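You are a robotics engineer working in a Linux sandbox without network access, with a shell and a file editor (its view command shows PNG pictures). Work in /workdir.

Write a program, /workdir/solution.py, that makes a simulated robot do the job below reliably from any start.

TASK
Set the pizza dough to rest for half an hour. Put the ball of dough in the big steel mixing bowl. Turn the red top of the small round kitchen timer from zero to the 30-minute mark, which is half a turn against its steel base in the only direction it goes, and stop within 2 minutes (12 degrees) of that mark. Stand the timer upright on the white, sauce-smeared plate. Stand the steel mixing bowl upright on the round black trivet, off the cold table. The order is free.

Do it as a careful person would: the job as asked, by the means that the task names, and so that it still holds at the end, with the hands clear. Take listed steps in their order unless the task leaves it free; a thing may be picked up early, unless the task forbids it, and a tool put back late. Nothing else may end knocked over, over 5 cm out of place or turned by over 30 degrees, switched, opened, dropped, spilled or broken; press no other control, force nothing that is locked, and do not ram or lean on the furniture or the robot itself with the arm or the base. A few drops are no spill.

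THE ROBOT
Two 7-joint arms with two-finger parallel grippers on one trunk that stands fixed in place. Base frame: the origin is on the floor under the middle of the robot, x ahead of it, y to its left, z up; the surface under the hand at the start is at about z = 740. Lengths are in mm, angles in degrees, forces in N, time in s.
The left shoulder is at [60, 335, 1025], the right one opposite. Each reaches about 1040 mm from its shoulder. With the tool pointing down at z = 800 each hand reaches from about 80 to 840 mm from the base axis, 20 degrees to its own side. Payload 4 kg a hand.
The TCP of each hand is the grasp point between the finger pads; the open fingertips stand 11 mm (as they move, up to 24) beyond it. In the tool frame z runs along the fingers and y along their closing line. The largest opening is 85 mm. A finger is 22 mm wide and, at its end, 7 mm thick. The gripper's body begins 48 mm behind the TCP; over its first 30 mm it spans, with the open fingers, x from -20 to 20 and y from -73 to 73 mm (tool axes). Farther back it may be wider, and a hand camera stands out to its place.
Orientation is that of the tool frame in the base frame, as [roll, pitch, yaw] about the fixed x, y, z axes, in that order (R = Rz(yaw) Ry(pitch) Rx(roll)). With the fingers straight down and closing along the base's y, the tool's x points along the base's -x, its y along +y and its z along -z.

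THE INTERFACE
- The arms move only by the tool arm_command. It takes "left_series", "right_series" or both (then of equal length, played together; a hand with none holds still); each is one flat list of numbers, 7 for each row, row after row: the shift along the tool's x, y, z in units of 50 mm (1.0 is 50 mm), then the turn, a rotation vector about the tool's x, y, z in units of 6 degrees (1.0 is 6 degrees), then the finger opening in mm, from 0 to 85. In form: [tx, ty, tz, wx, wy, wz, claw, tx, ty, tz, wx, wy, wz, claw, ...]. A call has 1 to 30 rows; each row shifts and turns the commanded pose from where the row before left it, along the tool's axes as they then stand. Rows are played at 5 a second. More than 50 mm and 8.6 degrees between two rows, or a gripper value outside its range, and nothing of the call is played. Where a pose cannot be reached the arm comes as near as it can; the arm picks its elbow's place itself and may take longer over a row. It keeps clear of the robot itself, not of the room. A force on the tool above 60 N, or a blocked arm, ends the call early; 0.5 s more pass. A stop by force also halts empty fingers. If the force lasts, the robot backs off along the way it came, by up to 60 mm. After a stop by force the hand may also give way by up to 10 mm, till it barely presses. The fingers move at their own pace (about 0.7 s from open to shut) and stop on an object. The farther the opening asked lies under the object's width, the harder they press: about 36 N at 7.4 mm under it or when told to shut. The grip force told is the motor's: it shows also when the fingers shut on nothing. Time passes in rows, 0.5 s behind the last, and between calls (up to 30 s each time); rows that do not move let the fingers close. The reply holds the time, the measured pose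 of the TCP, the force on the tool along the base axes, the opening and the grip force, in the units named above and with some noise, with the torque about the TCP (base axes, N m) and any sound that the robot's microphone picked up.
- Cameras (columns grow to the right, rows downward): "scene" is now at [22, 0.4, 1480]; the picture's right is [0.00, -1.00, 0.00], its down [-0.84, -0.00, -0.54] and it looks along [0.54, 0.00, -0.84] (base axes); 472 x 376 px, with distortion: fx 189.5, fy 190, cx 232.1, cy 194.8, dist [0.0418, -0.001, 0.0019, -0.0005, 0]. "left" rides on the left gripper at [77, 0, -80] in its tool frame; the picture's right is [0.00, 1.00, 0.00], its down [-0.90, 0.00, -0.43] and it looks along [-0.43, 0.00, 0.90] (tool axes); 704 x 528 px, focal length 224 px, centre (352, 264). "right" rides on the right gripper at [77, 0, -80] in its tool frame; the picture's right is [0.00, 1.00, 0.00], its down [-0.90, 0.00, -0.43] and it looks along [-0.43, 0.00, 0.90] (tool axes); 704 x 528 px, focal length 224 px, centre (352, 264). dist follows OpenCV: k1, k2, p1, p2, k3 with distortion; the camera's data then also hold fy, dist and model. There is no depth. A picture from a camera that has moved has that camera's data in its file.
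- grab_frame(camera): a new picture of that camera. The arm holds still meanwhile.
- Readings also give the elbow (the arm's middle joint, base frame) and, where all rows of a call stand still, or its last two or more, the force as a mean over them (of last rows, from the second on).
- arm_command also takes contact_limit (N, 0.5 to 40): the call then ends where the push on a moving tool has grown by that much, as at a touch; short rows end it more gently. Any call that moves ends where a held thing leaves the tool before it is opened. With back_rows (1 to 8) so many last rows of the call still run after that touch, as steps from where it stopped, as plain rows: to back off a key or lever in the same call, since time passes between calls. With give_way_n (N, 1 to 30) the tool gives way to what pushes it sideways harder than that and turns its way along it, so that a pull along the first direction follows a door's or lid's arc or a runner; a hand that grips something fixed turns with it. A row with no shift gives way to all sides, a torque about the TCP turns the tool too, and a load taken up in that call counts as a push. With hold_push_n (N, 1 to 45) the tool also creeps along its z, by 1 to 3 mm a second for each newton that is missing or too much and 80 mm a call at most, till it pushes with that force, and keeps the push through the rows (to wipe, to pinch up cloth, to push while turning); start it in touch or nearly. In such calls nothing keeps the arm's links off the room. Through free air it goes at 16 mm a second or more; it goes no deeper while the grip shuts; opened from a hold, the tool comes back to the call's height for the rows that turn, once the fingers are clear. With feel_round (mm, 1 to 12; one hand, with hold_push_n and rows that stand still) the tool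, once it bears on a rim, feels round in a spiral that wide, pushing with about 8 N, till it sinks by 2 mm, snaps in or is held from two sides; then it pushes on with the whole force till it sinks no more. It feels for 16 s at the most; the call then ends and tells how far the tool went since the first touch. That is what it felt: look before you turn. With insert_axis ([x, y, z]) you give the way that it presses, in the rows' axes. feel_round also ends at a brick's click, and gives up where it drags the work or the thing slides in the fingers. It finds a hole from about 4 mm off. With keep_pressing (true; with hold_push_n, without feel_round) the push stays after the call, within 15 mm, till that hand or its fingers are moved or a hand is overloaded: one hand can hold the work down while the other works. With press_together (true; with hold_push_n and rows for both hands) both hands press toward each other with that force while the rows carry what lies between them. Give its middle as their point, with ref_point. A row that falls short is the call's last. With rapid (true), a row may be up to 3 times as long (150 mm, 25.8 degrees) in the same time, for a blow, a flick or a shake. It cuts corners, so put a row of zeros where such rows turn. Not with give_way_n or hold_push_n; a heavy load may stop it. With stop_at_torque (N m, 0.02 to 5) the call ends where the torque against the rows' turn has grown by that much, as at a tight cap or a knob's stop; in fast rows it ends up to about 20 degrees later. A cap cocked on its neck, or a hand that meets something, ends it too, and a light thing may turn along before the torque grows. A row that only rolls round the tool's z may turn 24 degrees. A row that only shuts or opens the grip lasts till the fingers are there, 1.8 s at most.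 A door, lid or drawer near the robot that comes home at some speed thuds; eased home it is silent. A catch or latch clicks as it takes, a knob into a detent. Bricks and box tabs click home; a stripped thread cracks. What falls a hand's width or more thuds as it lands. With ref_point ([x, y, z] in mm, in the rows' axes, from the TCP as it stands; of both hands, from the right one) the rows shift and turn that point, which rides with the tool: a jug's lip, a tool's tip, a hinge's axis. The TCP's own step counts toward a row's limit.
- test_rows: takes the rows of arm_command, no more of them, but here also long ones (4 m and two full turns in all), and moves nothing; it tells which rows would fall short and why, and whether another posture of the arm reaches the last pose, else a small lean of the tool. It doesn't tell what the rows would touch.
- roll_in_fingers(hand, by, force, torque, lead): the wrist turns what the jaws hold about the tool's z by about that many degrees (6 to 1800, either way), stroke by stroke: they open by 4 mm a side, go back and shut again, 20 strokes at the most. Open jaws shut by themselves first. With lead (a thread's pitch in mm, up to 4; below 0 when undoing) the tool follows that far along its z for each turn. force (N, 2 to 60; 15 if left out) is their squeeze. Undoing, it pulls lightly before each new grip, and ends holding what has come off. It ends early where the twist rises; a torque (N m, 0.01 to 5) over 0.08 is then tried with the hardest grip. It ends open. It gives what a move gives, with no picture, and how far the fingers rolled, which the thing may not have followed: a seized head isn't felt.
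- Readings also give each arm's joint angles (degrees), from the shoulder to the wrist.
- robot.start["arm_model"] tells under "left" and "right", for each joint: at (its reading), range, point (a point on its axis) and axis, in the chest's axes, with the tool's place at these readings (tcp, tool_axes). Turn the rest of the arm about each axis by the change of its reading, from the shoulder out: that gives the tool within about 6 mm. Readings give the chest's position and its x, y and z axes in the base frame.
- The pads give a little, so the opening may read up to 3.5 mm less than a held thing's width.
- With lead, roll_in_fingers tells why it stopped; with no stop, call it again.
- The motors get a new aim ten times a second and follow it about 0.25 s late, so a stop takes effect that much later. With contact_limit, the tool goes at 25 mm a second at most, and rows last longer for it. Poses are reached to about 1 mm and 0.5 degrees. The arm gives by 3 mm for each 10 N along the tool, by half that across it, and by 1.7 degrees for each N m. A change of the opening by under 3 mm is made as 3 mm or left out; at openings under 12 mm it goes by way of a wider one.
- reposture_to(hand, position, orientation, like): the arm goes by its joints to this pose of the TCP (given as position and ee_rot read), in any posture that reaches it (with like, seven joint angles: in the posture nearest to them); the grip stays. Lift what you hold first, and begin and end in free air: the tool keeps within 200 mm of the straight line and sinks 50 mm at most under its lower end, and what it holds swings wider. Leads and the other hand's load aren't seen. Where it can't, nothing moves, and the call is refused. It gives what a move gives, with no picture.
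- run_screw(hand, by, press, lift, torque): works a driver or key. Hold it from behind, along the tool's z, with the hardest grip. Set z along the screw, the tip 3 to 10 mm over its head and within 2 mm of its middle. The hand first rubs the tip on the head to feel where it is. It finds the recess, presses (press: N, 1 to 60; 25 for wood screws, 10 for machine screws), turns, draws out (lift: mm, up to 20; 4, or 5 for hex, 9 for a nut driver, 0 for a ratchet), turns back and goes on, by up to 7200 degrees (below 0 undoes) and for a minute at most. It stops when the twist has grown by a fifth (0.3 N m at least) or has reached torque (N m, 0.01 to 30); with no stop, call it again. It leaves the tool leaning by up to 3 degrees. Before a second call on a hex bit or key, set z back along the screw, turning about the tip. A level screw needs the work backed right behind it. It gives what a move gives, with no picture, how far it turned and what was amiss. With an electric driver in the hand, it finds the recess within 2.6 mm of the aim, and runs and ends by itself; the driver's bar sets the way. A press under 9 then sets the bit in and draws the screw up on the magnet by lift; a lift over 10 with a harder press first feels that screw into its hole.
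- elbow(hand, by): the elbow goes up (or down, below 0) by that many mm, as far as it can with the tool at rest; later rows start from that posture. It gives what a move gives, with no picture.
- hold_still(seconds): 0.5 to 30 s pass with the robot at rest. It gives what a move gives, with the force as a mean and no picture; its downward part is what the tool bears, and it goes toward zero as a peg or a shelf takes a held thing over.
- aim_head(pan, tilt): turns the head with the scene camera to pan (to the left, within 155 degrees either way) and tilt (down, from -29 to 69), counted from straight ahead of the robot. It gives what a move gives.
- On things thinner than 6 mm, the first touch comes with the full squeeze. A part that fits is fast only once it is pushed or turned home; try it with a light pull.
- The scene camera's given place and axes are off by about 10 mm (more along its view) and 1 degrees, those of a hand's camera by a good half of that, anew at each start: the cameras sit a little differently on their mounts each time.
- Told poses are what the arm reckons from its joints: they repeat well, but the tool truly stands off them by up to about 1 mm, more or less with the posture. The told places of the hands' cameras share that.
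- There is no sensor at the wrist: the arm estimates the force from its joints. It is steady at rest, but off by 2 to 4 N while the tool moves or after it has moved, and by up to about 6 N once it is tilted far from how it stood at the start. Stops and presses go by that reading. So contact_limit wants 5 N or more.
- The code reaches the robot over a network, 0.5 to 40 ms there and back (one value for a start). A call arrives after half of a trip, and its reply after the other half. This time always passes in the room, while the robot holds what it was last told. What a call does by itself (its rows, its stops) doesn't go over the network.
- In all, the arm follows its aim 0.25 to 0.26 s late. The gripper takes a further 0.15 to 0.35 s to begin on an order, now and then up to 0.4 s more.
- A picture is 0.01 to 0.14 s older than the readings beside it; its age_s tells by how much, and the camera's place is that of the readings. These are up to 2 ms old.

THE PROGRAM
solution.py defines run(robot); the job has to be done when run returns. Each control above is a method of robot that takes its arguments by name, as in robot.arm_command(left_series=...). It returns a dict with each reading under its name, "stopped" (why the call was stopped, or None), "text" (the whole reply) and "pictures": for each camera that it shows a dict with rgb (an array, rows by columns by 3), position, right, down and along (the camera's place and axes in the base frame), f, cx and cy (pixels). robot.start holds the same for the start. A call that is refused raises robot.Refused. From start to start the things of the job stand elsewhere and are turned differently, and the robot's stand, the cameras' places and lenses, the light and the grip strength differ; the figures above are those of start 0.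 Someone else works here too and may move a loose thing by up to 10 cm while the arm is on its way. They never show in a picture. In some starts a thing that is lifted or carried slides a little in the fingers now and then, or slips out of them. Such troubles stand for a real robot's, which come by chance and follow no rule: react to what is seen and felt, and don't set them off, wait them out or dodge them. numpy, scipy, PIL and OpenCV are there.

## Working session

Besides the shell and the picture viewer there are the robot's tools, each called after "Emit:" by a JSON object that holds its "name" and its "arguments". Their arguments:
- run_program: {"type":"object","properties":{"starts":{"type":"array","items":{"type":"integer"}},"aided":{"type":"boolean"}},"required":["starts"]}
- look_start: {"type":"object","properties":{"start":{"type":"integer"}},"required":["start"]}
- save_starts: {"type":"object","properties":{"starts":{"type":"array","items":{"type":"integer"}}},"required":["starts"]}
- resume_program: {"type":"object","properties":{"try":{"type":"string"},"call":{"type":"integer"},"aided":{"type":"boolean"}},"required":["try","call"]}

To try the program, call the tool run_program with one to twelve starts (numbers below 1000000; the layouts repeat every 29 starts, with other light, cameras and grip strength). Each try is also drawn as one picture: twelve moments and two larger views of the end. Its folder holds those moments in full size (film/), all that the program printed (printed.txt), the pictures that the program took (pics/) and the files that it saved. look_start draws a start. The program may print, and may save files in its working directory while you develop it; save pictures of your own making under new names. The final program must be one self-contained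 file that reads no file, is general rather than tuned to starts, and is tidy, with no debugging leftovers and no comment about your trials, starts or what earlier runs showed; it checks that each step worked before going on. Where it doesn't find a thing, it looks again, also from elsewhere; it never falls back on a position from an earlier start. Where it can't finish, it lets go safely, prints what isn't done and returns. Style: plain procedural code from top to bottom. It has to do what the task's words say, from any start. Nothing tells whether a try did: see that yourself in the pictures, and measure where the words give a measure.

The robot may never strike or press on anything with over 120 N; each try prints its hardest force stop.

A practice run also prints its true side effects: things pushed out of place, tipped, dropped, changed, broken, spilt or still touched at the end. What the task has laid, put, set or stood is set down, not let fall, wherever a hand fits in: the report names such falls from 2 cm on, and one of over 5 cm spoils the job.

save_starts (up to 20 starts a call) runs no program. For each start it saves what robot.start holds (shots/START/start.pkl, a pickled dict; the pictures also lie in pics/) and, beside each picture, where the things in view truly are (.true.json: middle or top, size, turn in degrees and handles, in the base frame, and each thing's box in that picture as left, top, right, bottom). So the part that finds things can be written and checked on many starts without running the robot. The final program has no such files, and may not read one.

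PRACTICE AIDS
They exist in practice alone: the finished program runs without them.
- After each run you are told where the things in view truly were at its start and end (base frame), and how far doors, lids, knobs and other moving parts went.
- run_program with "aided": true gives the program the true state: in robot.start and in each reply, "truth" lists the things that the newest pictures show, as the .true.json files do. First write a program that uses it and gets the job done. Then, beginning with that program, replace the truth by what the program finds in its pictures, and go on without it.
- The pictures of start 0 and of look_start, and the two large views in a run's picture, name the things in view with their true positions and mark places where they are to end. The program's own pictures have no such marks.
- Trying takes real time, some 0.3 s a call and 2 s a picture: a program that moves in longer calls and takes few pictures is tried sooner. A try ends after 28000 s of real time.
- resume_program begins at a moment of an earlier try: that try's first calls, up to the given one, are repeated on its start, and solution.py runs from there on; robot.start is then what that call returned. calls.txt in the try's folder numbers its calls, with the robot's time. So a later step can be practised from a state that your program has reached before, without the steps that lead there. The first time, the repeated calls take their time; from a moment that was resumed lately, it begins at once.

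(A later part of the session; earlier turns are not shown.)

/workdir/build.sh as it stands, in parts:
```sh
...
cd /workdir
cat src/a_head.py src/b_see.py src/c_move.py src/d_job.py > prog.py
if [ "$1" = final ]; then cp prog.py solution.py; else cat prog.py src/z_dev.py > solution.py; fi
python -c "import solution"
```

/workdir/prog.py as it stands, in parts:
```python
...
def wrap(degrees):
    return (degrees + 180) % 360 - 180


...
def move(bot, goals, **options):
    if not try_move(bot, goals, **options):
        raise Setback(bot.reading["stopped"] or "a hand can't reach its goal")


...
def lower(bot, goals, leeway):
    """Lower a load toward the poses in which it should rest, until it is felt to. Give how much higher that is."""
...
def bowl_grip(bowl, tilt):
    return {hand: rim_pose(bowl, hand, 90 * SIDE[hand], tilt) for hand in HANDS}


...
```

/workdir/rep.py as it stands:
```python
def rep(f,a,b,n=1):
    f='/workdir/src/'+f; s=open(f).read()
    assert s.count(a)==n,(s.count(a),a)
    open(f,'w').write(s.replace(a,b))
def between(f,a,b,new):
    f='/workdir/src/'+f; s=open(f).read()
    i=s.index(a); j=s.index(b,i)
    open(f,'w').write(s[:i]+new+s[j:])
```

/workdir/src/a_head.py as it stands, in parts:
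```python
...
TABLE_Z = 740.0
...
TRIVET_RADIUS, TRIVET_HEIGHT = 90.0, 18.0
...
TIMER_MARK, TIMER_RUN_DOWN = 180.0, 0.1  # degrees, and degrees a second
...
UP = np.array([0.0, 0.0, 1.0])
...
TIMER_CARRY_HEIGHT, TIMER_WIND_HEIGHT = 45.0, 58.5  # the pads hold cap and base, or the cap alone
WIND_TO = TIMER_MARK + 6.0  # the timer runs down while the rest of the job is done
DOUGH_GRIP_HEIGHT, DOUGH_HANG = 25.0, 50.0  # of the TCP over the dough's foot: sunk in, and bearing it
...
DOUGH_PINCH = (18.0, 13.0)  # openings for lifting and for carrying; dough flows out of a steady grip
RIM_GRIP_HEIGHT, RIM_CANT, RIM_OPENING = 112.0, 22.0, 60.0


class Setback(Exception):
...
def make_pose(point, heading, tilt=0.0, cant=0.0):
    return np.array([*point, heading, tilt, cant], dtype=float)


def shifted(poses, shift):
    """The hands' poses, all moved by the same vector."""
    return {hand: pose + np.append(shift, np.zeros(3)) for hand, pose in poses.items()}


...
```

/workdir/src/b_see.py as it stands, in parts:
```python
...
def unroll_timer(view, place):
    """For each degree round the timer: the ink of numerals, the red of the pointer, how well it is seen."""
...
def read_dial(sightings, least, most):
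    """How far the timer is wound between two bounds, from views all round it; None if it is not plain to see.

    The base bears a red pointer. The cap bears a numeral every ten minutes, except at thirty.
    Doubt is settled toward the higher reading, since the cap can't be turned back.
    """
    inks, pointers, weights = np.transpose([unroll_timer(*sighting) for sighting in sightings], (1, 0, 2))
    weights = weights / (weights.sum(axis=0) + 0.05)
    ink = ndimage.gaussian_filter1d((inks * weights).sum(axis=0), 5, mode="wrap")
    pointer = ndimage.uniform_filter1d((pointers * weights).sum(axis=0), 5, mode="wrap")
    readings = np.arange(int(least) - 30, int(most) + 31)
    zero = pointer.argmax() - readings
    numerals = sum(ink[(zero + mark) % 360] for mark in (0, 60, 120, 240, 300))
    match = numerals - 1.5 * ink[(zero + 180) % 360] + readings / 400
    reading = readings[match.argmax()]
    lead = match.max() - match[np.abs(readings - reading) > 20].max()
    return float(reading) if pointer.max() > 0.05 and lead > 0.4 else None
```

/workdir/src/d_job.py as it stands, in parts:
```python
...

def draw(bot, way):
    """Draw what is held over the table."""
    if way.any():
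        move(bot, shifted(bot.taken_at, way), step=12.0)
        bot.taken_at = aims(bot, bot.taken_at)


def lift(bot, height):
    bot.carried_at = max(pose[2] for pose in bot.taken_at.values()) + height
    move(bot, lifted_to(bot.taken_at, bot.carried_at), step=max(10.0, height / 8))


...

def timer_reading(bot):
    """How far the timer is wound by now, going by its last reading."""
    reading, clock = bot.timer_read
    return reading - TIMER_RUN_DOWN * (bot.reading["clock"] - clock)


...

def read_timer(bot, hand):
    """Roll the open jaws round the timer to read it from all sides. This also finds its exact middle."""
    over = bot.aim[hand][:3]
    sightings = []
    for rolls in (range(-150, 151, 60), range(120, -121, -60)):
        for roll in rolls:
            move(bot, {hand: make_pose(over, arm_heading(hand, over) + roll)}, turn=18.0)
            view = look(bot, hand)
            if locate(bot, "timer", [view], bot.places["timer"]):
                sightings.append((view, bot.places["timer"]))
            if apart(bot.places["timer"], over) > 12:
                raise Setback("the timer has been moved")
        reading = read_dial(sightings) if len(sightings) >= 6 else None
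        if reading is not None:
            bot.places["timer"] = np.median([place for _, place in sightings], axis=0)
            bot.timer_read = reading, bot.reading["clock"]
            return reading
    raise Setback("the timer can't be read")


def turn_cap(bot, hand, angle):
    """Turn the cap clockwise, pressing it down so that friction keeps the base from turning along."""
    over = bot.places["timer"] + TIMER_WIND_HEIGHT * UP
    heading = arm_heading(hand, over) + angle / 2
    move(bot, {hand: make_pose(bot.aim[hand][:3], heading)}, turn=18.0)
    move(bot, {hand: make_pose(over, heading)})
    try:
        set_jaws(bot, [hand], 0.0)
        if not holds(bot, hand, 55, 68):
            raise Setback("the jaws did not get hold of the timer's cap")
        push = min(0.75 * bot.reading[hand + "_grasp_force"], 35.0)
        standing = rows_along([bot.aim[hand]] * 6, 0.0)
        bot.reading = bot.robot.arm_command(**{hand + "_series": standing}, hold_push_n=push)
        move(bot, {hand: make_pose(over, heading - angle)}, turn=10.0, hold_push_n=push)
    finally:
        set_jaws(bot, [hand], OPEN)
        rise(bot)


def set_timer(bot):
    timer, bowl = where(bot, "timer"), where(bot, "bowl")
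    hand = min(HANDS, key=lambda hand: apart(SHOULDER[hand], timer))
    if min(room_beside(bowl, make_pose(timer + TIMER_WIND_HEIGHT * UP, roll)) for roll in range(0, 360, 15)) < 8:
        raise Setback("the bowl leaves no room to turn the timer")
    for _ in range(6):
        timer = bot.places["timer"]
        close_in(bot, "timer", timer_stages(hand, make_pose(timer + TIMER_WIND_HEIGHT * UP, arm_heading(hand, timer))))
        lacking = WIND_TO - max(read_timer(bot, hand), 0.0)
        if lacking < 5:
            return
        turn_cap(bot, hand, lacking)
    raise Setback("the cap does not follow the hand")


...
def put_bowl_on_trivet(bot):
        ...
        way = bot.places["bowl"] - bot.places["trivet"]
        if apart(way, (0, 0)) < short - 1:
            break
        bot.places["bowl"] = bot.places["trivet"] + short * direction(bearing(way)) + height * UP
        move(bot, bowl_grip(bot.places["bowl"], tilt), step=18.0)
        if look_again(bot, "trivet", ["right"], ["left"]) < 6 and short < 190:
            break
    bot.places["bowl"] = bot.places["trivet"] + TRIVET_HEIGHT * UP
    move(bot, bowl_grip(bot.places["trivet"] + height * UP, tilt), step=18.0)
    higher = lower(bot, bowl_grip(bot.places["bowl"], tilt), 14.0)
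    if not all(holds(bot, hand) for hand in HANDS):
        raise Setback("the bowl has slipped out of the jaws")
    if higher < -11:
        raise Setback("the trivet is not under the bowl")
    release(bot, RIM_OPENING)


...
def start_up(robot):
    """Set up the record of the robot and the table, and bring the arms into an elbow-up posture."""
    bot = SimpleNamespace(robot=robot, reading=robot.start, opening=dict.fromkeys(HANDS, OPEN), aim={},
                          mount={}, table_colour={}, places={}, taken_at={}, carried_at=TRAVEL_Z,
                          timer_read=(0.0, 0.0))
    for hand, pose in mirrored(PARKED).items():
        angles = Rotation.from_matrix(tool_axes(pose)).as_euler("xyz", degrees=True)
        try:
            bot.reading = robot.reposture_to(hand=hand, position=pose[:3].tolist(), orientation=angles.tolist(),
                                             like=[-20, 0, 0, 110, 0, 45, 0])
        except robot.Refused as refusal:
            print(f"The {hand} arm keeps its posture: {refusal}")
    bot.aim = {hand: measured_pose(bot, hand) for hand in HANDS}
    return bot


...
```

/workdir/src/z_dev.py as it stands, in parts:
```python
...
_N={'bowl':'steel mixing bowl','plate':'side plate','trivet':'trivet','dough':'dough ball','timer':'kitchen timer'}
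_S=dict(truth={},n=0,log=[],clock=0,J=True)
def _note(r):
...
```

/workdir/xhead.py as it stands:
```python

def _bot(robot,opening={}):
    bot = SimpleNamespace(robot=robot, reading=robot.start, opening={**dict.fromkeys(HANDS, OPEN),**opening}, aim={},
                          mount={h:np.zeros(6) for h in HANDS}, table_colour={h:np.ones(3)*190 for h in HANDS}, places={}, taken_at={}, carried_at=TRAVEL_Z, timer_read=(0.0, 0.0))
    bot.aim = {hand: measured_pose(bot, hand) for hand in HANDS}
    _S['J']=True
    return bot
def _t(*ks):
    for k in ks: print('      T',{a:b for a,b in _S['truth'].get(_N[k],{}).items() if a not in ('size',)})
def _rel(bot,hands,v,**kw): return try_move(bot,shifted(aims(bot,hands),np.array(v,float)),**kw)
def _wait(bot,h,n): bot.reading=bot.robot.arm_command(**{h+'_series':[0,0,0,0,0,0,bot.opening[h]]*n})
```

```bash
cd /workdir && python - <<'EOF'
import pickle,numpy as np,prog as P,off,glob
from scipy import ndimage
for s in pickle.load(open('/tmp/scans14.pkl','rb')):
    for v,_ in s['sg']: v.colour=v.colour.astype(np.float32)
    inks,pts,ws=np.transpose([P.unroll_timer(*x) for x in s['sg'][:6]],(1,0,2)); ws=ws/(ws.sum(0)+.05)
    pt=ndimage.uniform_filter1d((pts*ws).sum(0),5,mode='wrap'); k=pt.argmax()
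    print(s['d'][14:],round(pt.max(),2),round(pt[np.abs(P.wrap(np.arange(360)-k))>12].max(),3),int(P.wrap(k-s['yaw']+90)),end=' | ')
print()
for d in sorted(glob.glob('runs/014*')):
    t=off.log(d)[-1]['truth']; c={k:np.array(t[v]['centre']) for k,v in off.N.items()}
    print(d,'dough-bowl',c['dough']-c['bowl'],'bowl-trivet',c['bowl']-c['trivet'],'timer-plate',c['timer']-c['plate'])
EOF
grep -A40 -m1 "travel<close_in<put_dough" runs/014_start19/printed.txt | sed -E 's/J\[[^]]*\]//g; s/<put_dough_in_bowl//' | cut -c1-200 | head -22
```

```text
1 0.24 0.008 0 | 1 0.23 0.007 1 | 1 0.24 0.006 0 | 1 0.25 0.006 0 | 12 0.1 0.025 0 | 12 0.08 0.016 0 | 12 0.08 0.016 1 | 18 0.12 0.009 0 | 18 0.12 0.007 1 | 18 0.13 0.009 1 | 18 0.13 0.009 1 | 18 0.14 0.009 1 | 18 0.12 0.008 0 | 18 0.1 0.007 0 | 18 0.1 0.006 0 | 18 0.11 0.009 0 | 18 0.13 0.008 0 | 18 0.15 0.012 0 | 18 0.12 0.005 0 | 19 0.12 0.007 0 | 19 0.09 0.007 1 | 19 0.1 0.01 1 | 19 0.09 0.017 0 | 19 0.09 0.016 0 | 24 0.19 0.009 -1 | 24 0.19 0.01 0 | 24 0.21 0.009 0 | 28 0.26 0.009 0 | 28 0.24 0.01 0 | 28 0.22 0.009 -2 | 28 0.23 0.01 0 | 
runs/014_start1 dough-bowl [ -3.  -2. -30.] bowl-trivet [ 2.  5. 71.] timer-plate [ 5.  0. 13.]
runs/014_start12 dough-bowl [ -6.  -3. -30.] bowl-trivet [ 1. -2. 71.] timer-plate [ 8. -3. 13.]
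runs/014_start18 dough-bowl [-10.   2. -27.] bowl-trivet [13.  3. 71.] timer-plate [ 22. -23.  13.]
runs/014_start19 dough-bowl [ -9.  -2. -29.] bowl-trivet [21. -2. 71.] timer-plate [12. -4. 13.]
runs/014_start24 dough-bowl [ -2.   3. -30.] bowl-trivet [-1. -1. 71.] timer-plate [ 1.  2. 13.]
runs/014_start28 dough-bowl [ -2.  -6. -30.] bowl-trivet [14.  3. 71.] timer-plate [ 5.  4. 13.]
#24 t45.7 travel<close_in R [ 450.1 -430.6 1060. ] F[ 1.   2.4 -0.2] gap 85.1/0.1  T[870.0, -50.0, 765.0]/
#25 t49.8 travel<close_in L [869.2 -54.6 930.6] F[-1.7  3.4 -1.1] gap 85.1/0.0  T[870.0, -50.0, 765.0]/
     dough #26l 0.98 [870. -52. 740.] err [ 0. -2.] 
     bowl #26l 0.13 [832. 196. 740.] err [ 60. -46.] LOW
#27 t52.8 close_in L [868.5 -51.9 876.9] F[-3.   5.3 -0.4] gap 85.1/0.0  T[870.0, -50.0, 765.0]/
     dough #28l 0.97 [870. -52. 740.] err [ 0. -2.] 
#29 t55.5 close_in L [868.  -51.6 832.6] F[-1.1  4.2 -0.1] gap 85.1/0.0  T[870.0, -50.0, 765.0]/
#30 t58.2 put_dough_in_bowl L [874.  -54.8 771.2] F[-4.   3.9 20.9] gap 85.5/0.3  T[872.0, -51.0, 762.0]/
#31 t60.4 set_jaws<take_hold L [874.  -54.4 773.7] F[-5.5  4.9 18.6] gap 52.1/18.7  T[875.0, -53.0, 763.0]/
#32 t61.1 set_jaws L [874.5 -54.7 774. ] F[-2.8  7.6 20.3] gap 42.9/21.6  T[876.0, -54.0, 763.0]/
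#33 t61.9 set_jaws L [874.8 -54.7 774.6] F[-3.7  5.2 21.5] gap 34.6/22.8  T[877.0, -55.0, 763.0]/
#34 t62.9 set_jaws L [875.1 -54.6 774.5] F[-2.3  6.7 21.8] gap 28.7/24.1  T[877.0, -55.0, 763.0]/
#35 t64.7 draw L [866.8 -51.7 783.6] F[-0.9  4.7 -5.7] gap 24.1/17.0  T[869.0, -52.0, 768.0]/
#36 t67.2 draw L [812.  -31.7 790.3] F[ 0.2  4.3 -7.3] gap 22.1/12.3  T[814.0, -33.0, 771.0]/
#37 t69.6 lift L [811.9 -32.3 942.7] F[-1.5  3.7 -4.1] gap 21.4/9.9  T[814.0, -33.0, 920.0]/
#38 t72.7 carry_over L [771.8 240.2 942.8] F[ 1.4  2.5 -3.7] gap 17.2/14.8  T[767.0, 241.0, 919.0]/
     bowl #39l 0.61 [772. 242. 740.] err [0. 0.] 
#40 t74.4 put_dough_in_bowl L [771.2 240.1 825.1] F[-0.8  3.8 -6.3] gap 17.2/13.7  T[766.0, 241.0, 800.0]/
#41 t76.1 put_dough_in_bowl L [771.4 240.1 808. ] F[-4.   1.7 -1.5] gap 16.8/13.0  T[767.0, 241.0, 784.0]/ stopped in row 6 (left hand): the force on the tool changed by as much as was asked; the comm
#42 t77.6 set_jaws<release L [771.8 239.7 808.9] F[-0.9  3.8 -1.5] gap 85.1/0.1  T[765.0, 240.0, 774.0]/
#43 t79.1 rise<release L [771.2 240.5 930.7] F[-2.7  2.8 -0.2] gap 85.1/0.1  T[765.0, 240.0, 773.0]/
#44 t81.6 survey L [ 480.   260.5 1079.3] F[-0.6  2.8  1.3] gap 85.1/0.0  R [ 479.6 -259.8 1080.4] F[ 1.  -0.6 -1. ] gap 85.1/0.1 
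```

```bash
cd /workdir && python - <<'EOF'
from rep import *
rep('b_see.py','''    return float(reading) if pointer.max() > 0.05 and lead > 0.4 else None
''','''    other_red = np.roll(pointer, -pointer.argmax())[12:-12].max()
    return float(reading) if lead > 0.4 and pointer.max() > 1.5 * other_red + 0.01 else None
''')
rep('a_head.py','WIND_TO = TIMER_MARK + 6.0','WIND_TO = TIMER_MARK + 8.0')
rep('a_head.py','''RIM_GRIP_HEIGHT, RIM_CANT, RIM_OPENING = 112.0, 22.0, 60.0
''','''RIM_GRIP_HEIGHT, RIM_CANT, RIM_OPENING = 112.0, 22.0, 60.0
BOWL_SWING = np.array([8.0, 0.0, 0.0])  # the foot of a carried bowl hangs this far ahead of the hands
''')
between('d_job.py','def timer_reading','def read_timer','''def timer_bounds(bot):
    """The least and the most that the timer is wound by now, going by its last reading."""
    reading, clock = bot.timer_read
    least = max(0.0, reading - TIMER_RUN_DOWN * (bot.reading["clock"] - clock))
    return least, least + bot.turned_since_read


def timer_is_set(bot):
    return all(abs(bound - TIMER_MARK) < 9 for bound in timer_bounds(bot))


''')
rep('d_job.py','''read_dial(sightings) if len''','''read_dial(sightings, *timer_bounds(bot)) if len''')
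rep('d_job.py','''            bot.timer_read = reading, bot.reading["clock"]
            return reading
''','''            bot.timer_read, bot.turned_since_read = (reading, bot.reading["clock"]), 0.0
            return
''')
rep('d_job.py','''        move(bot, {hand: make_pose(over, heading - angle)}, turn=10.0, hold_push_n=push)
''','''        bot.turned_since_read += angle
        move(bot, {hand: make_pose(over, heading - angle)}, turn=10.0, hold_push_n=push)
''')
rep('d_job.py','''        lacking = WIND_TO - max(read_timer(bot, hand), 0.0)
        if lacking < 5:
''','''        if bot.turned_since_read:
            read_timer(bot, hand)
        lacking = WIND_TO - timer_bounds(bot)[1]
        if lacking < 9.5:
''')
rep('d_job.py','''timer_read=(0.0, 0.0))''','''timer_read=(0.0, 0.0), turned_since_read=0.0)''')
rep('d_job.py','''        draw(bot, way)
    lift(bot, TABLE_Z + height - bowl[2])
''','''        draw(bot, way)
        bot.places["bowl"] = bot.places["bowl"] + way
    lift(bot, TABLE_Z + height - bowl[2])
''')
rep('d_job.py','''    move(bot, bowl_grip(bot.places["trivet"] + height * UP, tilt), step=18.0)
    higher = lower(bot, bowl_grip(bot.places["bowl"], tilt), 14.0)
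''','''    rest = bowl_grip(bot.places["bowl"] - BOWL_SWING, tilt)
    move(bot, shifted(rest, (height - TRIVET_HEIGHT) * UP), step=18.0)
    higher = lower(bot, rest, 14.0)
''')
rep('z_dev.py',"clock=0,J=True)","clock=0,J=False)")
EOF
sed -i 's/timer_read=(0.0, 0.0))/timer_read=(0.0, 0.0), turned_since_read=0.0)/' xhead.py; ./build.sh; cat > sm.sh <<'EOF'
#!/bin/sh
# summary of a run's logs
for d in runs/$1*; do echo "== $d"; grep -E "read_dial|Setback|holds_dough|END|NOT|Error" $d/printed.txt | cut -c1-130 | sed 's/     */ /g; s/bowl_holds_dough -> //; s/read_dial -> /dial /; s/Setback in /!/' | tr '\n' '|' | cut -c1-900; echo; done
EOF
chmod +x sm.sh
```

```text
(no output)
```

Emit:
{"name": "run_program", "arguments": {"starts": [61,62,64,66,69,71,72,73,75,76,78,84], "aided": true}}

```text
start 61: the program ran to its end; ended at 199 s after 119 calls; force stops 0; side effects: none; picture: runs/016_start61/film.png
truly, at the start (base frame, mm): dough ball middle [870.0, 0.0, 765.0]; steel mixing bowl middle [735.0, 273.0, 802.0], turned -17.0 degrees; dial middle [575.0, -33.0, 788.0], turned to 0.0 degrees (shut 0.0, open 355.0); kitchen timer middle [575.0, -33.0, 757.0], turned -15.0 degrees; side plate middle [554.0, -289.0, 750.0], turned 62.0 degrees; trivet middle [850.0, -180.0, 749.0], turned -90.0 degrees
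truly, at the end (base frame, mm): dough ball middle [849.0, -180.0, 790.0]; steel mixing bowl middle [855.0, -178.0, 820.0], turned -21.0 degrees; dial middle [556.0, -277.0, 794.0], turned to 179.4 degrees (shut 0.0, open 355.0); kitchen timer middle [556.0, -277.0, 763.0], turned -41.0 degrees; side plate middle [554.0, -289.0, 750.0], turned 62.0 degrees; trivet middle [850.0, -180.0, 749.0], turned -90.0 degrees
truly, parts that move: dial turns from 0 (shut) to 355 (open) degrees: 0 at the start, 0 to 186.1 on the way, 179.4 at the end; kitchen scale tare button slides from 0 (shut) to 2 (open) mm: -0 at the start, -0 to -0 on the way, -0 at the end

start 62: the program ran to its end; ended at 201 s after 133 calls; force stops 0; side effects: none; picture: runs/016_start62/film.png
truly, at the start (base frame, mm): dough ball middle [820.0, -50.0, 765.0]; steel mixing bowl middle [745.0, 279.0, 802.0], turned -109.0 degrees; dial middle [655.0, -14.0, 788.0], turned to 0.0 degrees (shut 0.0, open 355.0); kitchen timer middle [655.0, -14.0, 757.0], turned -168.0 degrees; side plate middle [539.0, -248.0, 750.0], turned 10.0 degrees; trivet middle [848.0, -210.0, 749.0], turned -177.0 degrees
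truly, at the end (base frame, mm): dough ball middle [847.0, -211.0, 789.0]; steel mixing bowl middle [851.0, -208.0, 820.0], turned -106.0 degrees; dial middle [544.0, -246.0, 794.0], turned to 179.7 degrees (shut 0.0, open 355.0); kitchen timer middle [544.0, -246.0, 763.0], turned 166.0 degrees; side plate middle [539.0, -248.0, 750.0], turned 10.0 degrees; trivet middle [848.0, -210.0, 749.0], turned -177.0 degrees; kitchen scale tare button middle [704.0, -475.0, 759.0], slid to -0.0 (shut 0.0, open 2.0)
truly, parts that move: dial turns from 0 (shut) to 355 (open) degrees: 0 at the start, 0 to 185.8 on the way, 179.7 at the end; kitchen scale tare button slides from 0 (shut) to 2 (open) mm: -0 at the start, -0 to -0 on the way, -0 at the end

start 64: the program ran to its end; ended at 166 s after 107 calls; force stops 0; side effects: none; picture: runs/016_start64/film.png
truly, at the start (base frame, mm): dough ball middle [870.0, -50.0, 765.0]; steel mixing bowl middle [729.0, 226.0, 802.0], turned 26.0 degrees; dial middle [591.0, -40.0, 788.0], turned to 0.0 degrees (shut 0.0, open 355.0); kitchen timer middle [591.0, -40.0, 757.0], turned 104.0 degrees; side plate middle [566.0, -295.0, 750.0], turned -21.0 degrees; trivet middle [850.0, -230.0, 749.0], turned -90.0 degrees
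truly, at the end (base frame, mm): dough ball middle [840.0, -230.0, 790.0]; steel mixing bowl middle [850.0, -229.0, 820.0], turned 27.0 degrees; dial middle [568.0, -296.0, 794.0], turned to 179.8 degrees (shut 0.0, open 355.0); kitchen timer middle [568.0, -296.0, 763.0], turned 78.0 degrees; side plate middle [566.0, -295.0, 750.0], turned -21.0 degrees; trivet middle [850.0, -230.0, 749.0], turned -90.0 degrees
truly, parts that move: dial turns from 0 (shut) to 355 (open) degrees: 0 at the start, 0 to 186 on the way, 179.8 at the end; kitchen scale tare button slides from 0 (shut) to 2 (open) mm: -0 at the start, -0 to -0 on the way, -0 at the end

start 66: the program ran to its end; ended at 197 s after 135 calls; force stops 0; side effects: none; picture: runs/016_start66/film.png
truly, at the start (base frame, mm): dough ball middle [770.0, -50.0, 765.0]; steel mixing bowl middle [666.0, 198.0, 802.0], turned -32.0 degrees; dial middle [592.0, -42.0, 788.0], turned to 0.0 degrees (shut 0.0, open 355.0); kitchen timer middle [592.0, -42.0, 757.0], turned 170.0 degrees; side plate middle [450.0, -245.0, 750.0], turned 82.0 degrees; trivet middle [750.0, -230.0, 749.0], turned -90.0 degrees
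truly, at the end (base frame, mm): dough ball middle [742.0, -228.0, 790.0]; steel mixing bowl middle [742.0, -227.0, 820.0], turned -33.0 degrees; dial middle [460.0, -246.0, 794.0], turned to 177.5 degrees (shut 0.0, open 355.0); kitchen timer middle [460.0, -246.0, 763.0], turned 156.0 degrees; side plate middle [450.0, -245.0, 750.0], turned 82.0 degrees; trivet middle [750.0, -230.0, 749.0], turned -90.0 degrees; kitchen scale tare button middle [654.0, -475.0, 759.0], slid to -0.0 (shut 0.0, open 2.0)
truly, parts that move: dial turns from 0 (shut) to 355 (open) degrees: 0 at the start, 0 to 183.6 on the way, 177.5 at the end; kitchen scale tare button slides from 0 (shut) to 2 (open) mm: -0 at the start, -0 to -0 on the way, -0 at the end

start 69: the program ran to its end; ended at 231 s after 162 calls; force stops 0; side effects: none; picture: runs/016_start69/film.png
truly, at the start (base frame, mm): dough ball middle [820.0, 0.0, 765.0]; steel mixing bowl middle [742.0, 231.0, 802.0], turned -105.0 degrees; dial middle [518.0, 49.0, 788.0], turned to 0.0 degrees (shut 0.0, open 355.0); kitchen timer middle [518.0, 49.0, 757.0], turned -2.0 degrees; side plate middle [509.0, -249.0, 750.0], turned 10.0 degrees; trivet middle [800.0, -180.0, 749.0], turned -90.0 degrees
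truly, at the end (base frame, mm): dough ball middle [792.0, -184.0, 790.0]; steel mixing bowl middle [796.0, -187.0, 820.0], turned -104.0 degrees; dial middle [527.0, -259.0, 794.0], turned to 179.0 degrees (shut 0.0, open 355.0); kitchen timer middle [527.0, -259.0, 763.0], turned -76.0 degrees; side plate middle [509.0, -249.0, 750.0], turned 10.0 degrees; trivet middle [800.0, -180.0, 749.0], turned -90.0 degrees; kitchen scale tare button middle [704.0, -425.0, 759.0], slid to -0.0 (shut 0.0, open 2.0)
truly, parts that move: dial turns from 0 (shut) to 355 (open) degrees: 0 at the start, 0 to 185 on the way, 179 at the end; kitchen scale tare button slides from 0 (shut) to 2 (open) mm: -0 at the start, -0 to -0 on the way, -0 at the end

start 71: the program ran to its end; ended at 195 s after 133 calls; force stops 0; side effects: none; picture: runs/016_start71/film.png
truly, at the start (base frame, mm): dough ball middle [820.0, 0.0, 765.0]; steel mixing bowl middle [765.0, 276.0, 802.0], turned 176.0 degrees; dial middle [670.0, -20.0, 788.0], turned to 0.0 degrees (shut 0.0, open 355.0); kitchen timer middle [670.0, -20.0, 757.0], turned 44.0 degrees; side plate middle [539.0, -246.0, 750.0], turned 71.0 degrees; trivet middle [826.0, -158.0, 749.0], turned -94.0 degrees
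truly, at the end (base frame, mm): dough ball middle [813.0, -165.0, 790.0]; steel mixing bowl middle [817.0, -162.0, 820.0], turned 179.0 degrees; dial middle [549.0, -255.0, 794.0], turned to 175.8 degrees (shut 0.0, open 355.0); kitchen timer middle [549.0, -255.0, 763.0], turned 4.0 degrees; side plate middle [539.0, -246.0, 750.0], turned 71.0 degrees; trivet middle [826.0, -158.0, 749.0], turned -94.0 degrees; kitchen scale tare button middle [704.0, -425.0, 759.0], slid to -0.0 (shut 0.0, open 2.0)
truly, parts that move: dial turns from 0 (shut) to 355 (open) degrees: 0 at the start, 0 to 181.9 on the way, 175.8 at the end; kitchen scale tare button slides from 0 (shut) to 2 (open) mm: -0 at the start, -0 to -0 on the way, -0 at the end

start 72: the program ran to its end; ended at 171 s after 107 calls; force stops 0; side effects: none; picture: runs/016_start72/film.png
truly, at the start (base frame, mm): dough ball middle [820.0, 50.0, 765.0]; steel mixing bowl middle [699.0, 273.0, 802.0], turned -7.0 degrees; dial middle [665.0, 28.0, 788.0], turned to 0.0 degrees (shut 0.0, open 355.0); kitchen timer middle [665.0, 28.0, 757.0], turned 104.0 degrees; side plate middle [499.0, -247.0, 750.0], turned 87.0 degrees; trivet middle [800.0, -130.0, 749.0], turned -90.0 degrees
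truly, at the end (base frame, mm): dough ball middle [800.0, -133.0, 790.0]; steel mixing bowl middle [798.0, -130.0, 820.0], turned -3.0 degrees; dial middle [499.0, -249.0, 794.0], turned to 175.6 degrees (shut 0.0, open 355.0); kitchen timer middle [499.0, -249.0, 763.0], turned 99.0 degrees; side plate middle [499.0, -247.0, 750.0], turned 87.0 degrees; trivet middle [800.0, -130.0, 749.0], turned -90.0 degrees; kitchen scale tare button middle [704.0, -375.0, 759.0], slid to -0.0 (shut 0.0, open 2.0)
truly, parts that move: dial turns from 0 (shut) to 355 (open) degrees: 0 at the start, 0 to 182 on the way, 175.6 at the end; kitchen scale tare button slides from 0 (shut) to 2 (open) mm: -0 at the start, -0 to -0 on the way, -0 at the end

start 73: the program ran to its end; ended at 164 s after 103 calls; force stops 0; side effects: none; picture: runs/016_start73/film.png
truly, at the start (base frame, mm): dough ball middle [820.0, 50.0, 765.0]; steel mixing bowl middle [695.0, 302.0, 802.0], turned 114.0 degrees; dial middle [584.0, 74.0, 788.0], turned to 0.0 degrees (shut 0.0, open 355.0); kitchen timer middle [584.0, 74.0, 757.0], turned 173.0 degrees; side plate middle [531.0, -211.0, 750.0], turned 11.0 degrees; trivet middle [857.0, -107.0, 749.0], turned -87.0 degrees
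truly, at the end (base frame, mm): dough ball middle [863.0, -114.0, 790.0]; steel mixing bowl middle [866.0, -110.0, 820.0], turned 120.0 degrees; dial middle [535.0, -214.0, 794.0], turned to 179.5 degrees (shut 0.0, open 355.0); kitchen timer middle [535.0, -214.0, 763.0], turned -173.0 degrees; side plate middle [531.0, -211.0, 750.0], turned 11.0 degrees; trivet middle [857.0, -107.0, 749.0], turned -87.0 degrees; kitchen scale tare button middle [704.0, -375.0, 759.0], slid to -0.0 (shut 0.0, open 2.0)
truly, parts that move: dial turns from 0 (shut) to 355 (open) degrees: 0 at the start, 0 to 185.6 on the way, 179.5 at the end; kitchen scale tare button slides from 0 (shut) to 2 (open) mm: -0 at the start, -0 to -0 on the way, -0 at the end

start 75: the program ran to its end; ended at 158 s after 102 calls; force stops 0; side effects: none; picture: runs/016_start75/film.png
truly, at the start (base frame, mm): dough ball middle [770.0, 0.0, 765.0]; steel mixing bowl middle [680.0, 275.0, 802.0], turned -16.0 degrees; dial middle [482.0, 6.0, 788.0], turned to 0.0 degrees (shut 0.0, open 355.0); kitchen timer middle [482.0, 6.0, 757.0], turned -132.0 degrees; side plate middle [446.0, -265.0, 750.0], turned 75.0 degrees; trivet middle [774.0, -165.0, 749.0], turned -82.0 degrees
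truly, at the end (base frame, mm): dough ball middle [766.0, -166.0, 790.0]; steel mixing bowl middle [770.0, -163.0, 820.0], turned -17.0 degrees; dial middle [447.0, -259.0, 794.0], turned to 180.0 degrees (shut 0.0, open 355.0); kitchen timer middle [447.0, -259.0, 763.0], turned -160.0 degrees; side plate middle [446.0, -265.0, 750.0], turned 75.0 degrees; trivet middle [774.0, -165.0, 749.0], turned -82.0 degrees; kitchen scale tare button middle [654.0, -425.0, 759.0], slid to -0.0 (shut 0.0, open 2.0); kitchen scale middle [740.0, -370.0, 749.0], turned -90.0 degrees
truly, parts that move: dial turns from 0 (shut) to 355 (open) degrees: 0 at the start, 0 to 186 on the way, 180 at the end; kitchen scale tare button slides from 0 (shut) to 2 (open) mm: -0 at the start, -0 to -0 on the way, -0 at the end

start 76: the program ran to its end; ended at 192 s after 121 calls; force stops 0; side effects: none; picture: runs/016_start76/film.png
truly, at the start (base frame, mm): dough ball middle [870.0, 0.0, 765.0]; steel mixing bowl middle [754.0, 211.0, 802.0], turned 178.0 degrees; dial middle [700.0, 11.0, 788.0], turned to 0.0 degrees (shut 0.0, open 355.0); kitchen timer middle [700.0, 11.0, 757.0], turned 161.0 degrees; side plate middle [578.0, -296.0, 750.0], turned -177.0 degrees; trivet middle [850.0, -180.0, 749.0], turned -90.0 degrees
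truly, at the end (base frame, mm): dough ball middle [844.0, -184.0, 791.0]; steel mixing bowl middle [848.0, -187.0, 820.0], turned 176.0 degrees; dial middle [584.0, -294.0, 794.0], turned to 175.4 degrees (shut 0.0, open 355.0); kitchen timer middle [584.0, -294.0, 763.0], turned 112.0 degrees; side plate middle [578.0, -296.0, 750.0], turned -177.0 degrees; trivet middle [850.0, -180.0, 749.0], turned -90.0 degrees
truly, parts that move: dial turns from 0 (shut) to 355 (open) degrees: 0 at the start, 0 to 181.9 on the way, 175.4 at the end; kitchen scale tare button slides from 0 (shut) to 2 (open) mm: -0 at the start, -0 to -0 on the way, -0 at the end

start 78: the program ran to its end; ended at 169 s after 104 calls; force stops 0; side effects: none; picture: runs/016_start78/film.png
truly, at the start (base frame, mm): dough ball middle [820.0, -50.0, 765.0]; steel mixing bowl middle [711.0, 273.0, 802.0], turned 50.0 degrees; dial middle [543.0, 3.0, 788.0], turned to 0.0 degrees (shut 0.0, open 355.0); kitchen timer middle [543.0, 3.0, 757.0], turned 18.0 degrees; side plate middle [546.0, -390.0, 750.0], turned -13.0 degrees; trivet middle [800.0, -230.0, 749.0], turned -90.0 degrees
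truly, at the end (base frame, mm): dough ball middle [786.0, -233.0, 790.0]; steel mixing bowl middle [793.0, -231.0, 820.0], turned 50.0 degrees; dial middle [545.0, -388.0, 794.0], turned to 180.7 degrees (shut 0.0, open 355.0); kitchen timer middle [545.0, -388.0, 763.0], turned -24.0 degrees; side plate middle [546.0, -390.0, 750.0], turned -13.0 degrees; trivet middle [800.0, -230.0, 749.0], turned -90.0 degrees; kitchen scale tare button middle [704.0, -475.0, 759.0], slid to -0.0 (shut 0.0, open 2.0)
truly, parts that move: dial turns from 0 (shut) to 355 (open) degrees: 0 at the start, 0 to 187.2 on the way, 180.7 at the end; kitchen scale tare button slides from 0 (shut) to 2 (open) mm: -0 at the start, -0 to -0 on the way, -0 at the end

start 84: the program ran to its end; ended at 170 s after 105 calls; force stops 0; side effects: none; picture: runs/016_start84/film.png
truly, at the start (base frame, mm): dough ball middle [870.0, -50.0, 765.0]; steel mixing bowl middle [793.0, 287.0, 802.0], turned 64.0 degrees; dial middle [566.0, 47.0, 788.0], turned to 0.0 degrees (shut 0.0, open 355.0); kitchen timer middle [566.0, 47.0, 757.0], turned -108.0 degrees; side plate middle [580.0, -232.0, 750.0], turned -8.0 degrees; trivet middle [808.0, -222.0, 749.0], turned 83.0 degrees
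truly, at the end (base frame, mm): dough ball middle [794.0, -218.0, 790.0]; steel mixing bowl middle [803.0, -216.0, 820.0], turned 63.0 degrees; dial middle [582.0, -231.0, 794.0], turned to 176.3 degrees (shut 0.0, open 355.0); kitchen timer middle [582.0, -231.0, 763.0], turned -142.0 degrees; side plate middle [580.0, -232.0, 750.0], turned -9.0 degrees; trivet middle [808.0, -222.0, 749.0], turned 83.0 degrees
truly, parts that move: dial turns from 0 (shut) to 355 (open) degrees: 0 at the start, 0 to 182.9 on the way, 176.3 at the end; kitchen scale tare button slides from 0 (shut) to 2 (open) mm: -0 at the start, -0 to -0 on the way, -0 at the end
```

```bash
cd /workdir && ./sm.sh 016
```

```text
== runs/016_start61
 False |!put_timer_on_plate: stopped in row 4 (right hand): the held thing left the tool; the commanded pose is now the measured| False | False | True | dial 183.0 183.3| True | True |END clock 199.0 calls 119 cpu 6.2|

== runs/016_start62
 False | False | True | dial 178.0 178.6| dial 183.0 183.5| True | True |END clock 200.5 calls 133 cpu 5.8|

== runs/016_start64
 False | False | True | dial 185.0 183.3| True | True |END clock 166.2 calls 107 cpu 5.3|

== runs/016_start66
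 False | False | True | dial 170.0 169.2| dial 183.0 181.3| True | True |END clock 196.6 calls 135 cpu 5.6|

== runs/016_start69
 False | False | True | dial 153.0 152.0| dial 174.0 174.3| dial 182.0 182.7| True | True |END clock 231.4 calls 162 cpu 6.1|

== runs/016_start71
 False | False | True | dial 169.0 166.9| dial 179.0 179.5| True | True |END clock 195.4 calls 133 cpu 5.8|

== runs/016_start72
 False | False | True | dial 181.0 179.3| True | True |END clock 171.4 calls 107 cpu 5.4|

== runs/016_start73
 False | False | True | dial 182.0 182.9| True | True |END clock 163.9 calls 103 cpu 5.5|

== runs/016_start75
 False | False | True | dial 184.0 183.5| True | True |END clock 157.9 calls 102 cpu 5.7|

== runs/016_start76
 False |!put_timer_on_plate: stopped in row 6 (right hand): the held thing left the tool; the commanded pose is now the measured| False | False | True | dial 179.0 179.1| True | True |END clock 191.8 calls 121 cpu 6.4|

== runs/016_start78
 False | False | True | dial 186.0 184.5| True | True |END clock 168.8 calls 104 cpu 5.3|

== runs/016_start84
 False | False | True | dial 180.0 180.2| True | True |END clock 169.7 calls 105 cpu 5.6|
```

View /workdir/runs/016_start76/film.png

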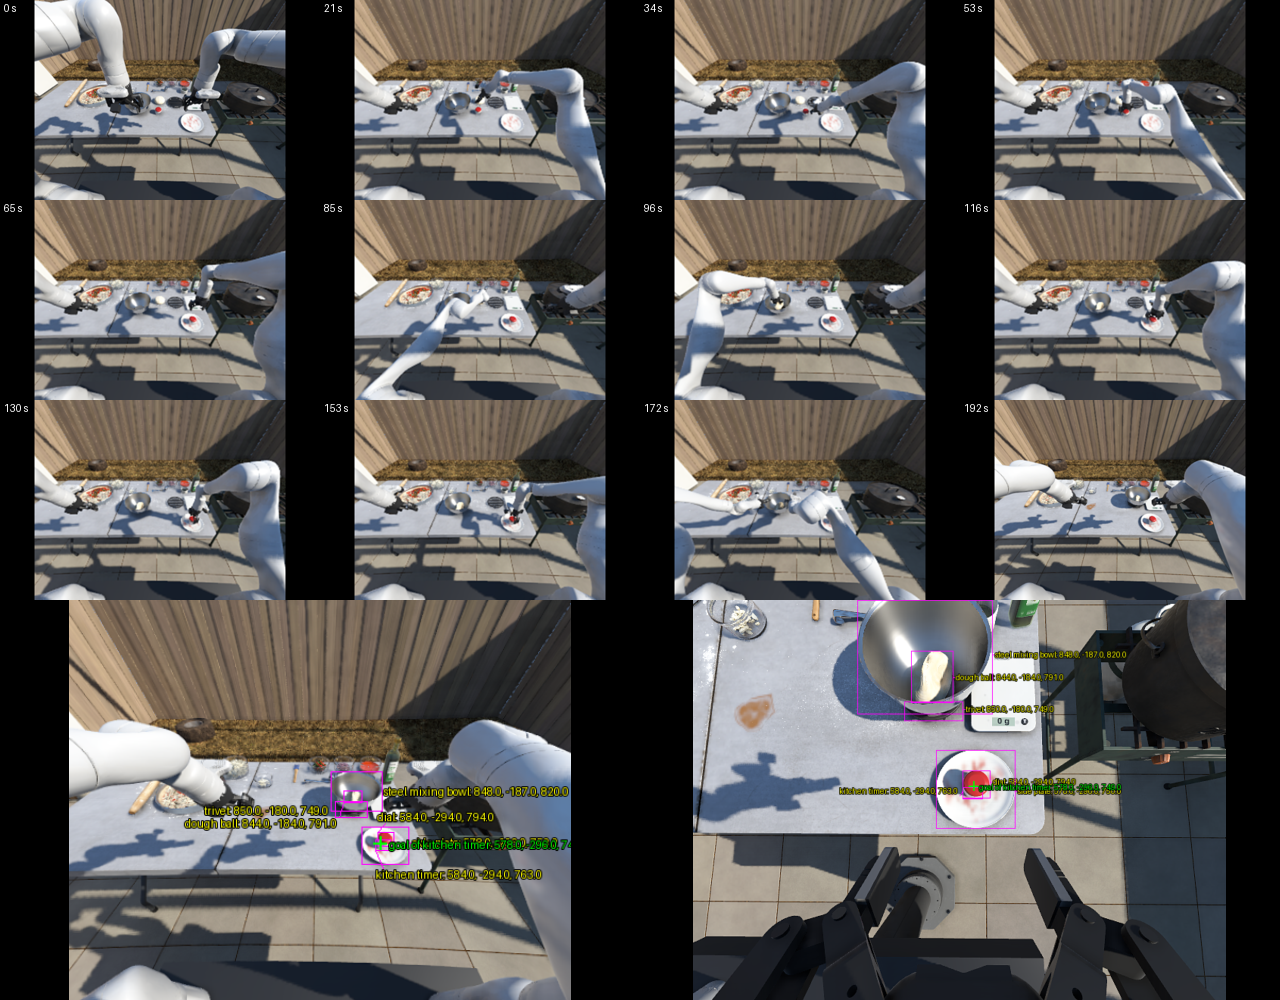

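```bash
cd /workdir && for s in 61 76; do grep -B4 -A6 -m1 "^Setback" runs/016_start$s/printed.txt | sed -E 's/<put_timer_on_plate//' | cut -c1-170; done; grep -E "turn_cap" runs/016_start69/printed.txt | cut -c1-150 | head -7
```

```text
#13 t30.8 close_in R [577.8 -31.7 785.5] F[ 0.8  0.5 -0.1] gap 85.3/0.0 T[575.0, -33.0, 757.0]/0
#14 t33.6 set_jaws<take_hold R [578.  -31.6 785.9] F[-0.3  0.   2.9] gap 61.2/44.2 T[575.0, -34.0, 757.0]/0
     lift_needed -> 38.0 
#15 t35.6 lift R [578.5 -31.1 825.6] F[ 1.3  0.3 -0.2] gap 0.0/34.6 T[575.0, -32.0, 757.0]/0 stopped in row 4 (right hand): the held thing left the tool; the commanded po
Setback in put_timer_on_plate: stopped in row 4 (right hand): the held thing left the tool; the commanded pose is now the measured one
#16 t37.1 rise<let_go R [578.  -31.3 930.4] F[ 0.1 -0.1 -0.2] gap 0.0/34.1
#17 t39.6 set_jaws<let_go L [ 450.1  430.3 1059.7] F[-0.1 -0.2 -1.3] gap 85.3/0.0 R [578.1 -31.3 930.4] F[0.  0.  0.2] gap 85.3/0.1
#18 t42.5 survey L [ 479.8  261.5 1079.7] F[ 0.   0.9 -1. ] gap 85.3/0.0 R [ 480.2 -258.9 1079.6] F[ 0.9 -0.1  0.2] gap 85.3/0.2
     bowl #19l 0.69 [735. 273. 740.] err [0. 0.] 
     bowl #19l 0.29 [ 781. -245.  758.] err [  46. -518.] LOW
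     bowl #20r 0.44 [737. 271. 740.] err [ 2. -2.] 
#14 t30.6 set_jaws<take_hold R [701.4  11.  785.5] F[-0.9 -1.1 -2. ] gap 61.6/34.9 T[700.0, 11.0, 757.0]/0
     lift_needed -> 38.0 
#15 t31.9 lift R [701.4  11.1 824.1] F[-1.4 -0.1 -3.9] gap 61.6/34.8 T[700.0, 11.0, 796.0]/0
#16 t33.8 carry_over R [ 651.  -114.9  823.9] F[-1.4  1.1 -2. ] gap 0.0/7.5 T[678.0, -62.0, 757.0]/0 stopped in row 6 (right hand): the held thing left the tool; the comm
Setback in put_timer_on_plate: stopped in row 6 (right hand): the held thing left the tool; the commanded pose is now the measured one
#17 t35.3 rise<let_go R [ 651.  -114.7  930.3] F[-1.   0.3 -0.7] gap 0.0/28.4
#18 t37.0 set_jaws<let_go L [ 449.9  430.  1059.9] F[ 0.5 -0.2 -1.2] gap 85.0/0.0 R [ 650.9 -114.5  930.3] F[-1.   0.4 -0.5] gap 85.0/0.1
#19 t39.7 survey L [ 479.   260.5 1081.1] F[ 1.9 -2.   0.5] gap 85.0/0.1 R [ 480.  -260.5 1079.6] F[-0.2  2.1  1.2] gap 85.0/0.0
     bowl #20l 0.71 [755. 213. 740.] err [1. 2.] 
     bowl #20l 0.24 [ 979. -141.  758.] err [ 225. -352.] LOW
     bowl #21r 0.49 [759. 213. 740.] err [5. 2.] 
#55 t97.4 turn_cap<set_timer R [ 510.9 -254.8  805.4] F[ 0.4 -1.   2. ] gap 85.2/0.1 T[510.0, -252.0, 763.0]/0
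#56 t98.1 turn_cap<set_timer R [ 510.9 -255.   805.4] F[ 0.7 -0.9  1.9] gap 85.2/0.1 T[510.0, -252.0, 763.0]/0
#57 t100.3 set_jaws<turn_cap<set_timer R [ 511.1 -255.   805.6] F[ 1.4 -0.9  2.1] gap 61.2/30.0 T[510.0, -252.0, 763.0]/0
#58 t101.8 turn_cap<set_timer R [ 511.4 -254.9  805.3] F[-3.4 -2.1 20.2] gap 61.2/30.2 T[511.0, -252.0, 763.0]/0
#59 t107.2 turn_cap<set_timer R [ 519.1 -255.8  804. ] F[ 5.4 -2.4 23. ] gap 61.2/29.6 T[520.0, -258.0, 763.0]/0
#60 t109.0 set_jaws<turn_cap<set_timer R [ 519.  -255.5  804. ] F[ 0.1 -0.1  1.7] gap 85.2/0.0 T[519.0, -258.0, 763.0]/0
#61 t111.5 rise<turn_cap<set_timer R [ 510.8 -254.4  915.7] F[-0.2  0.6  2.4] gap 85.2/0.0 T[519.0, -258.0, 763.0]/0
```

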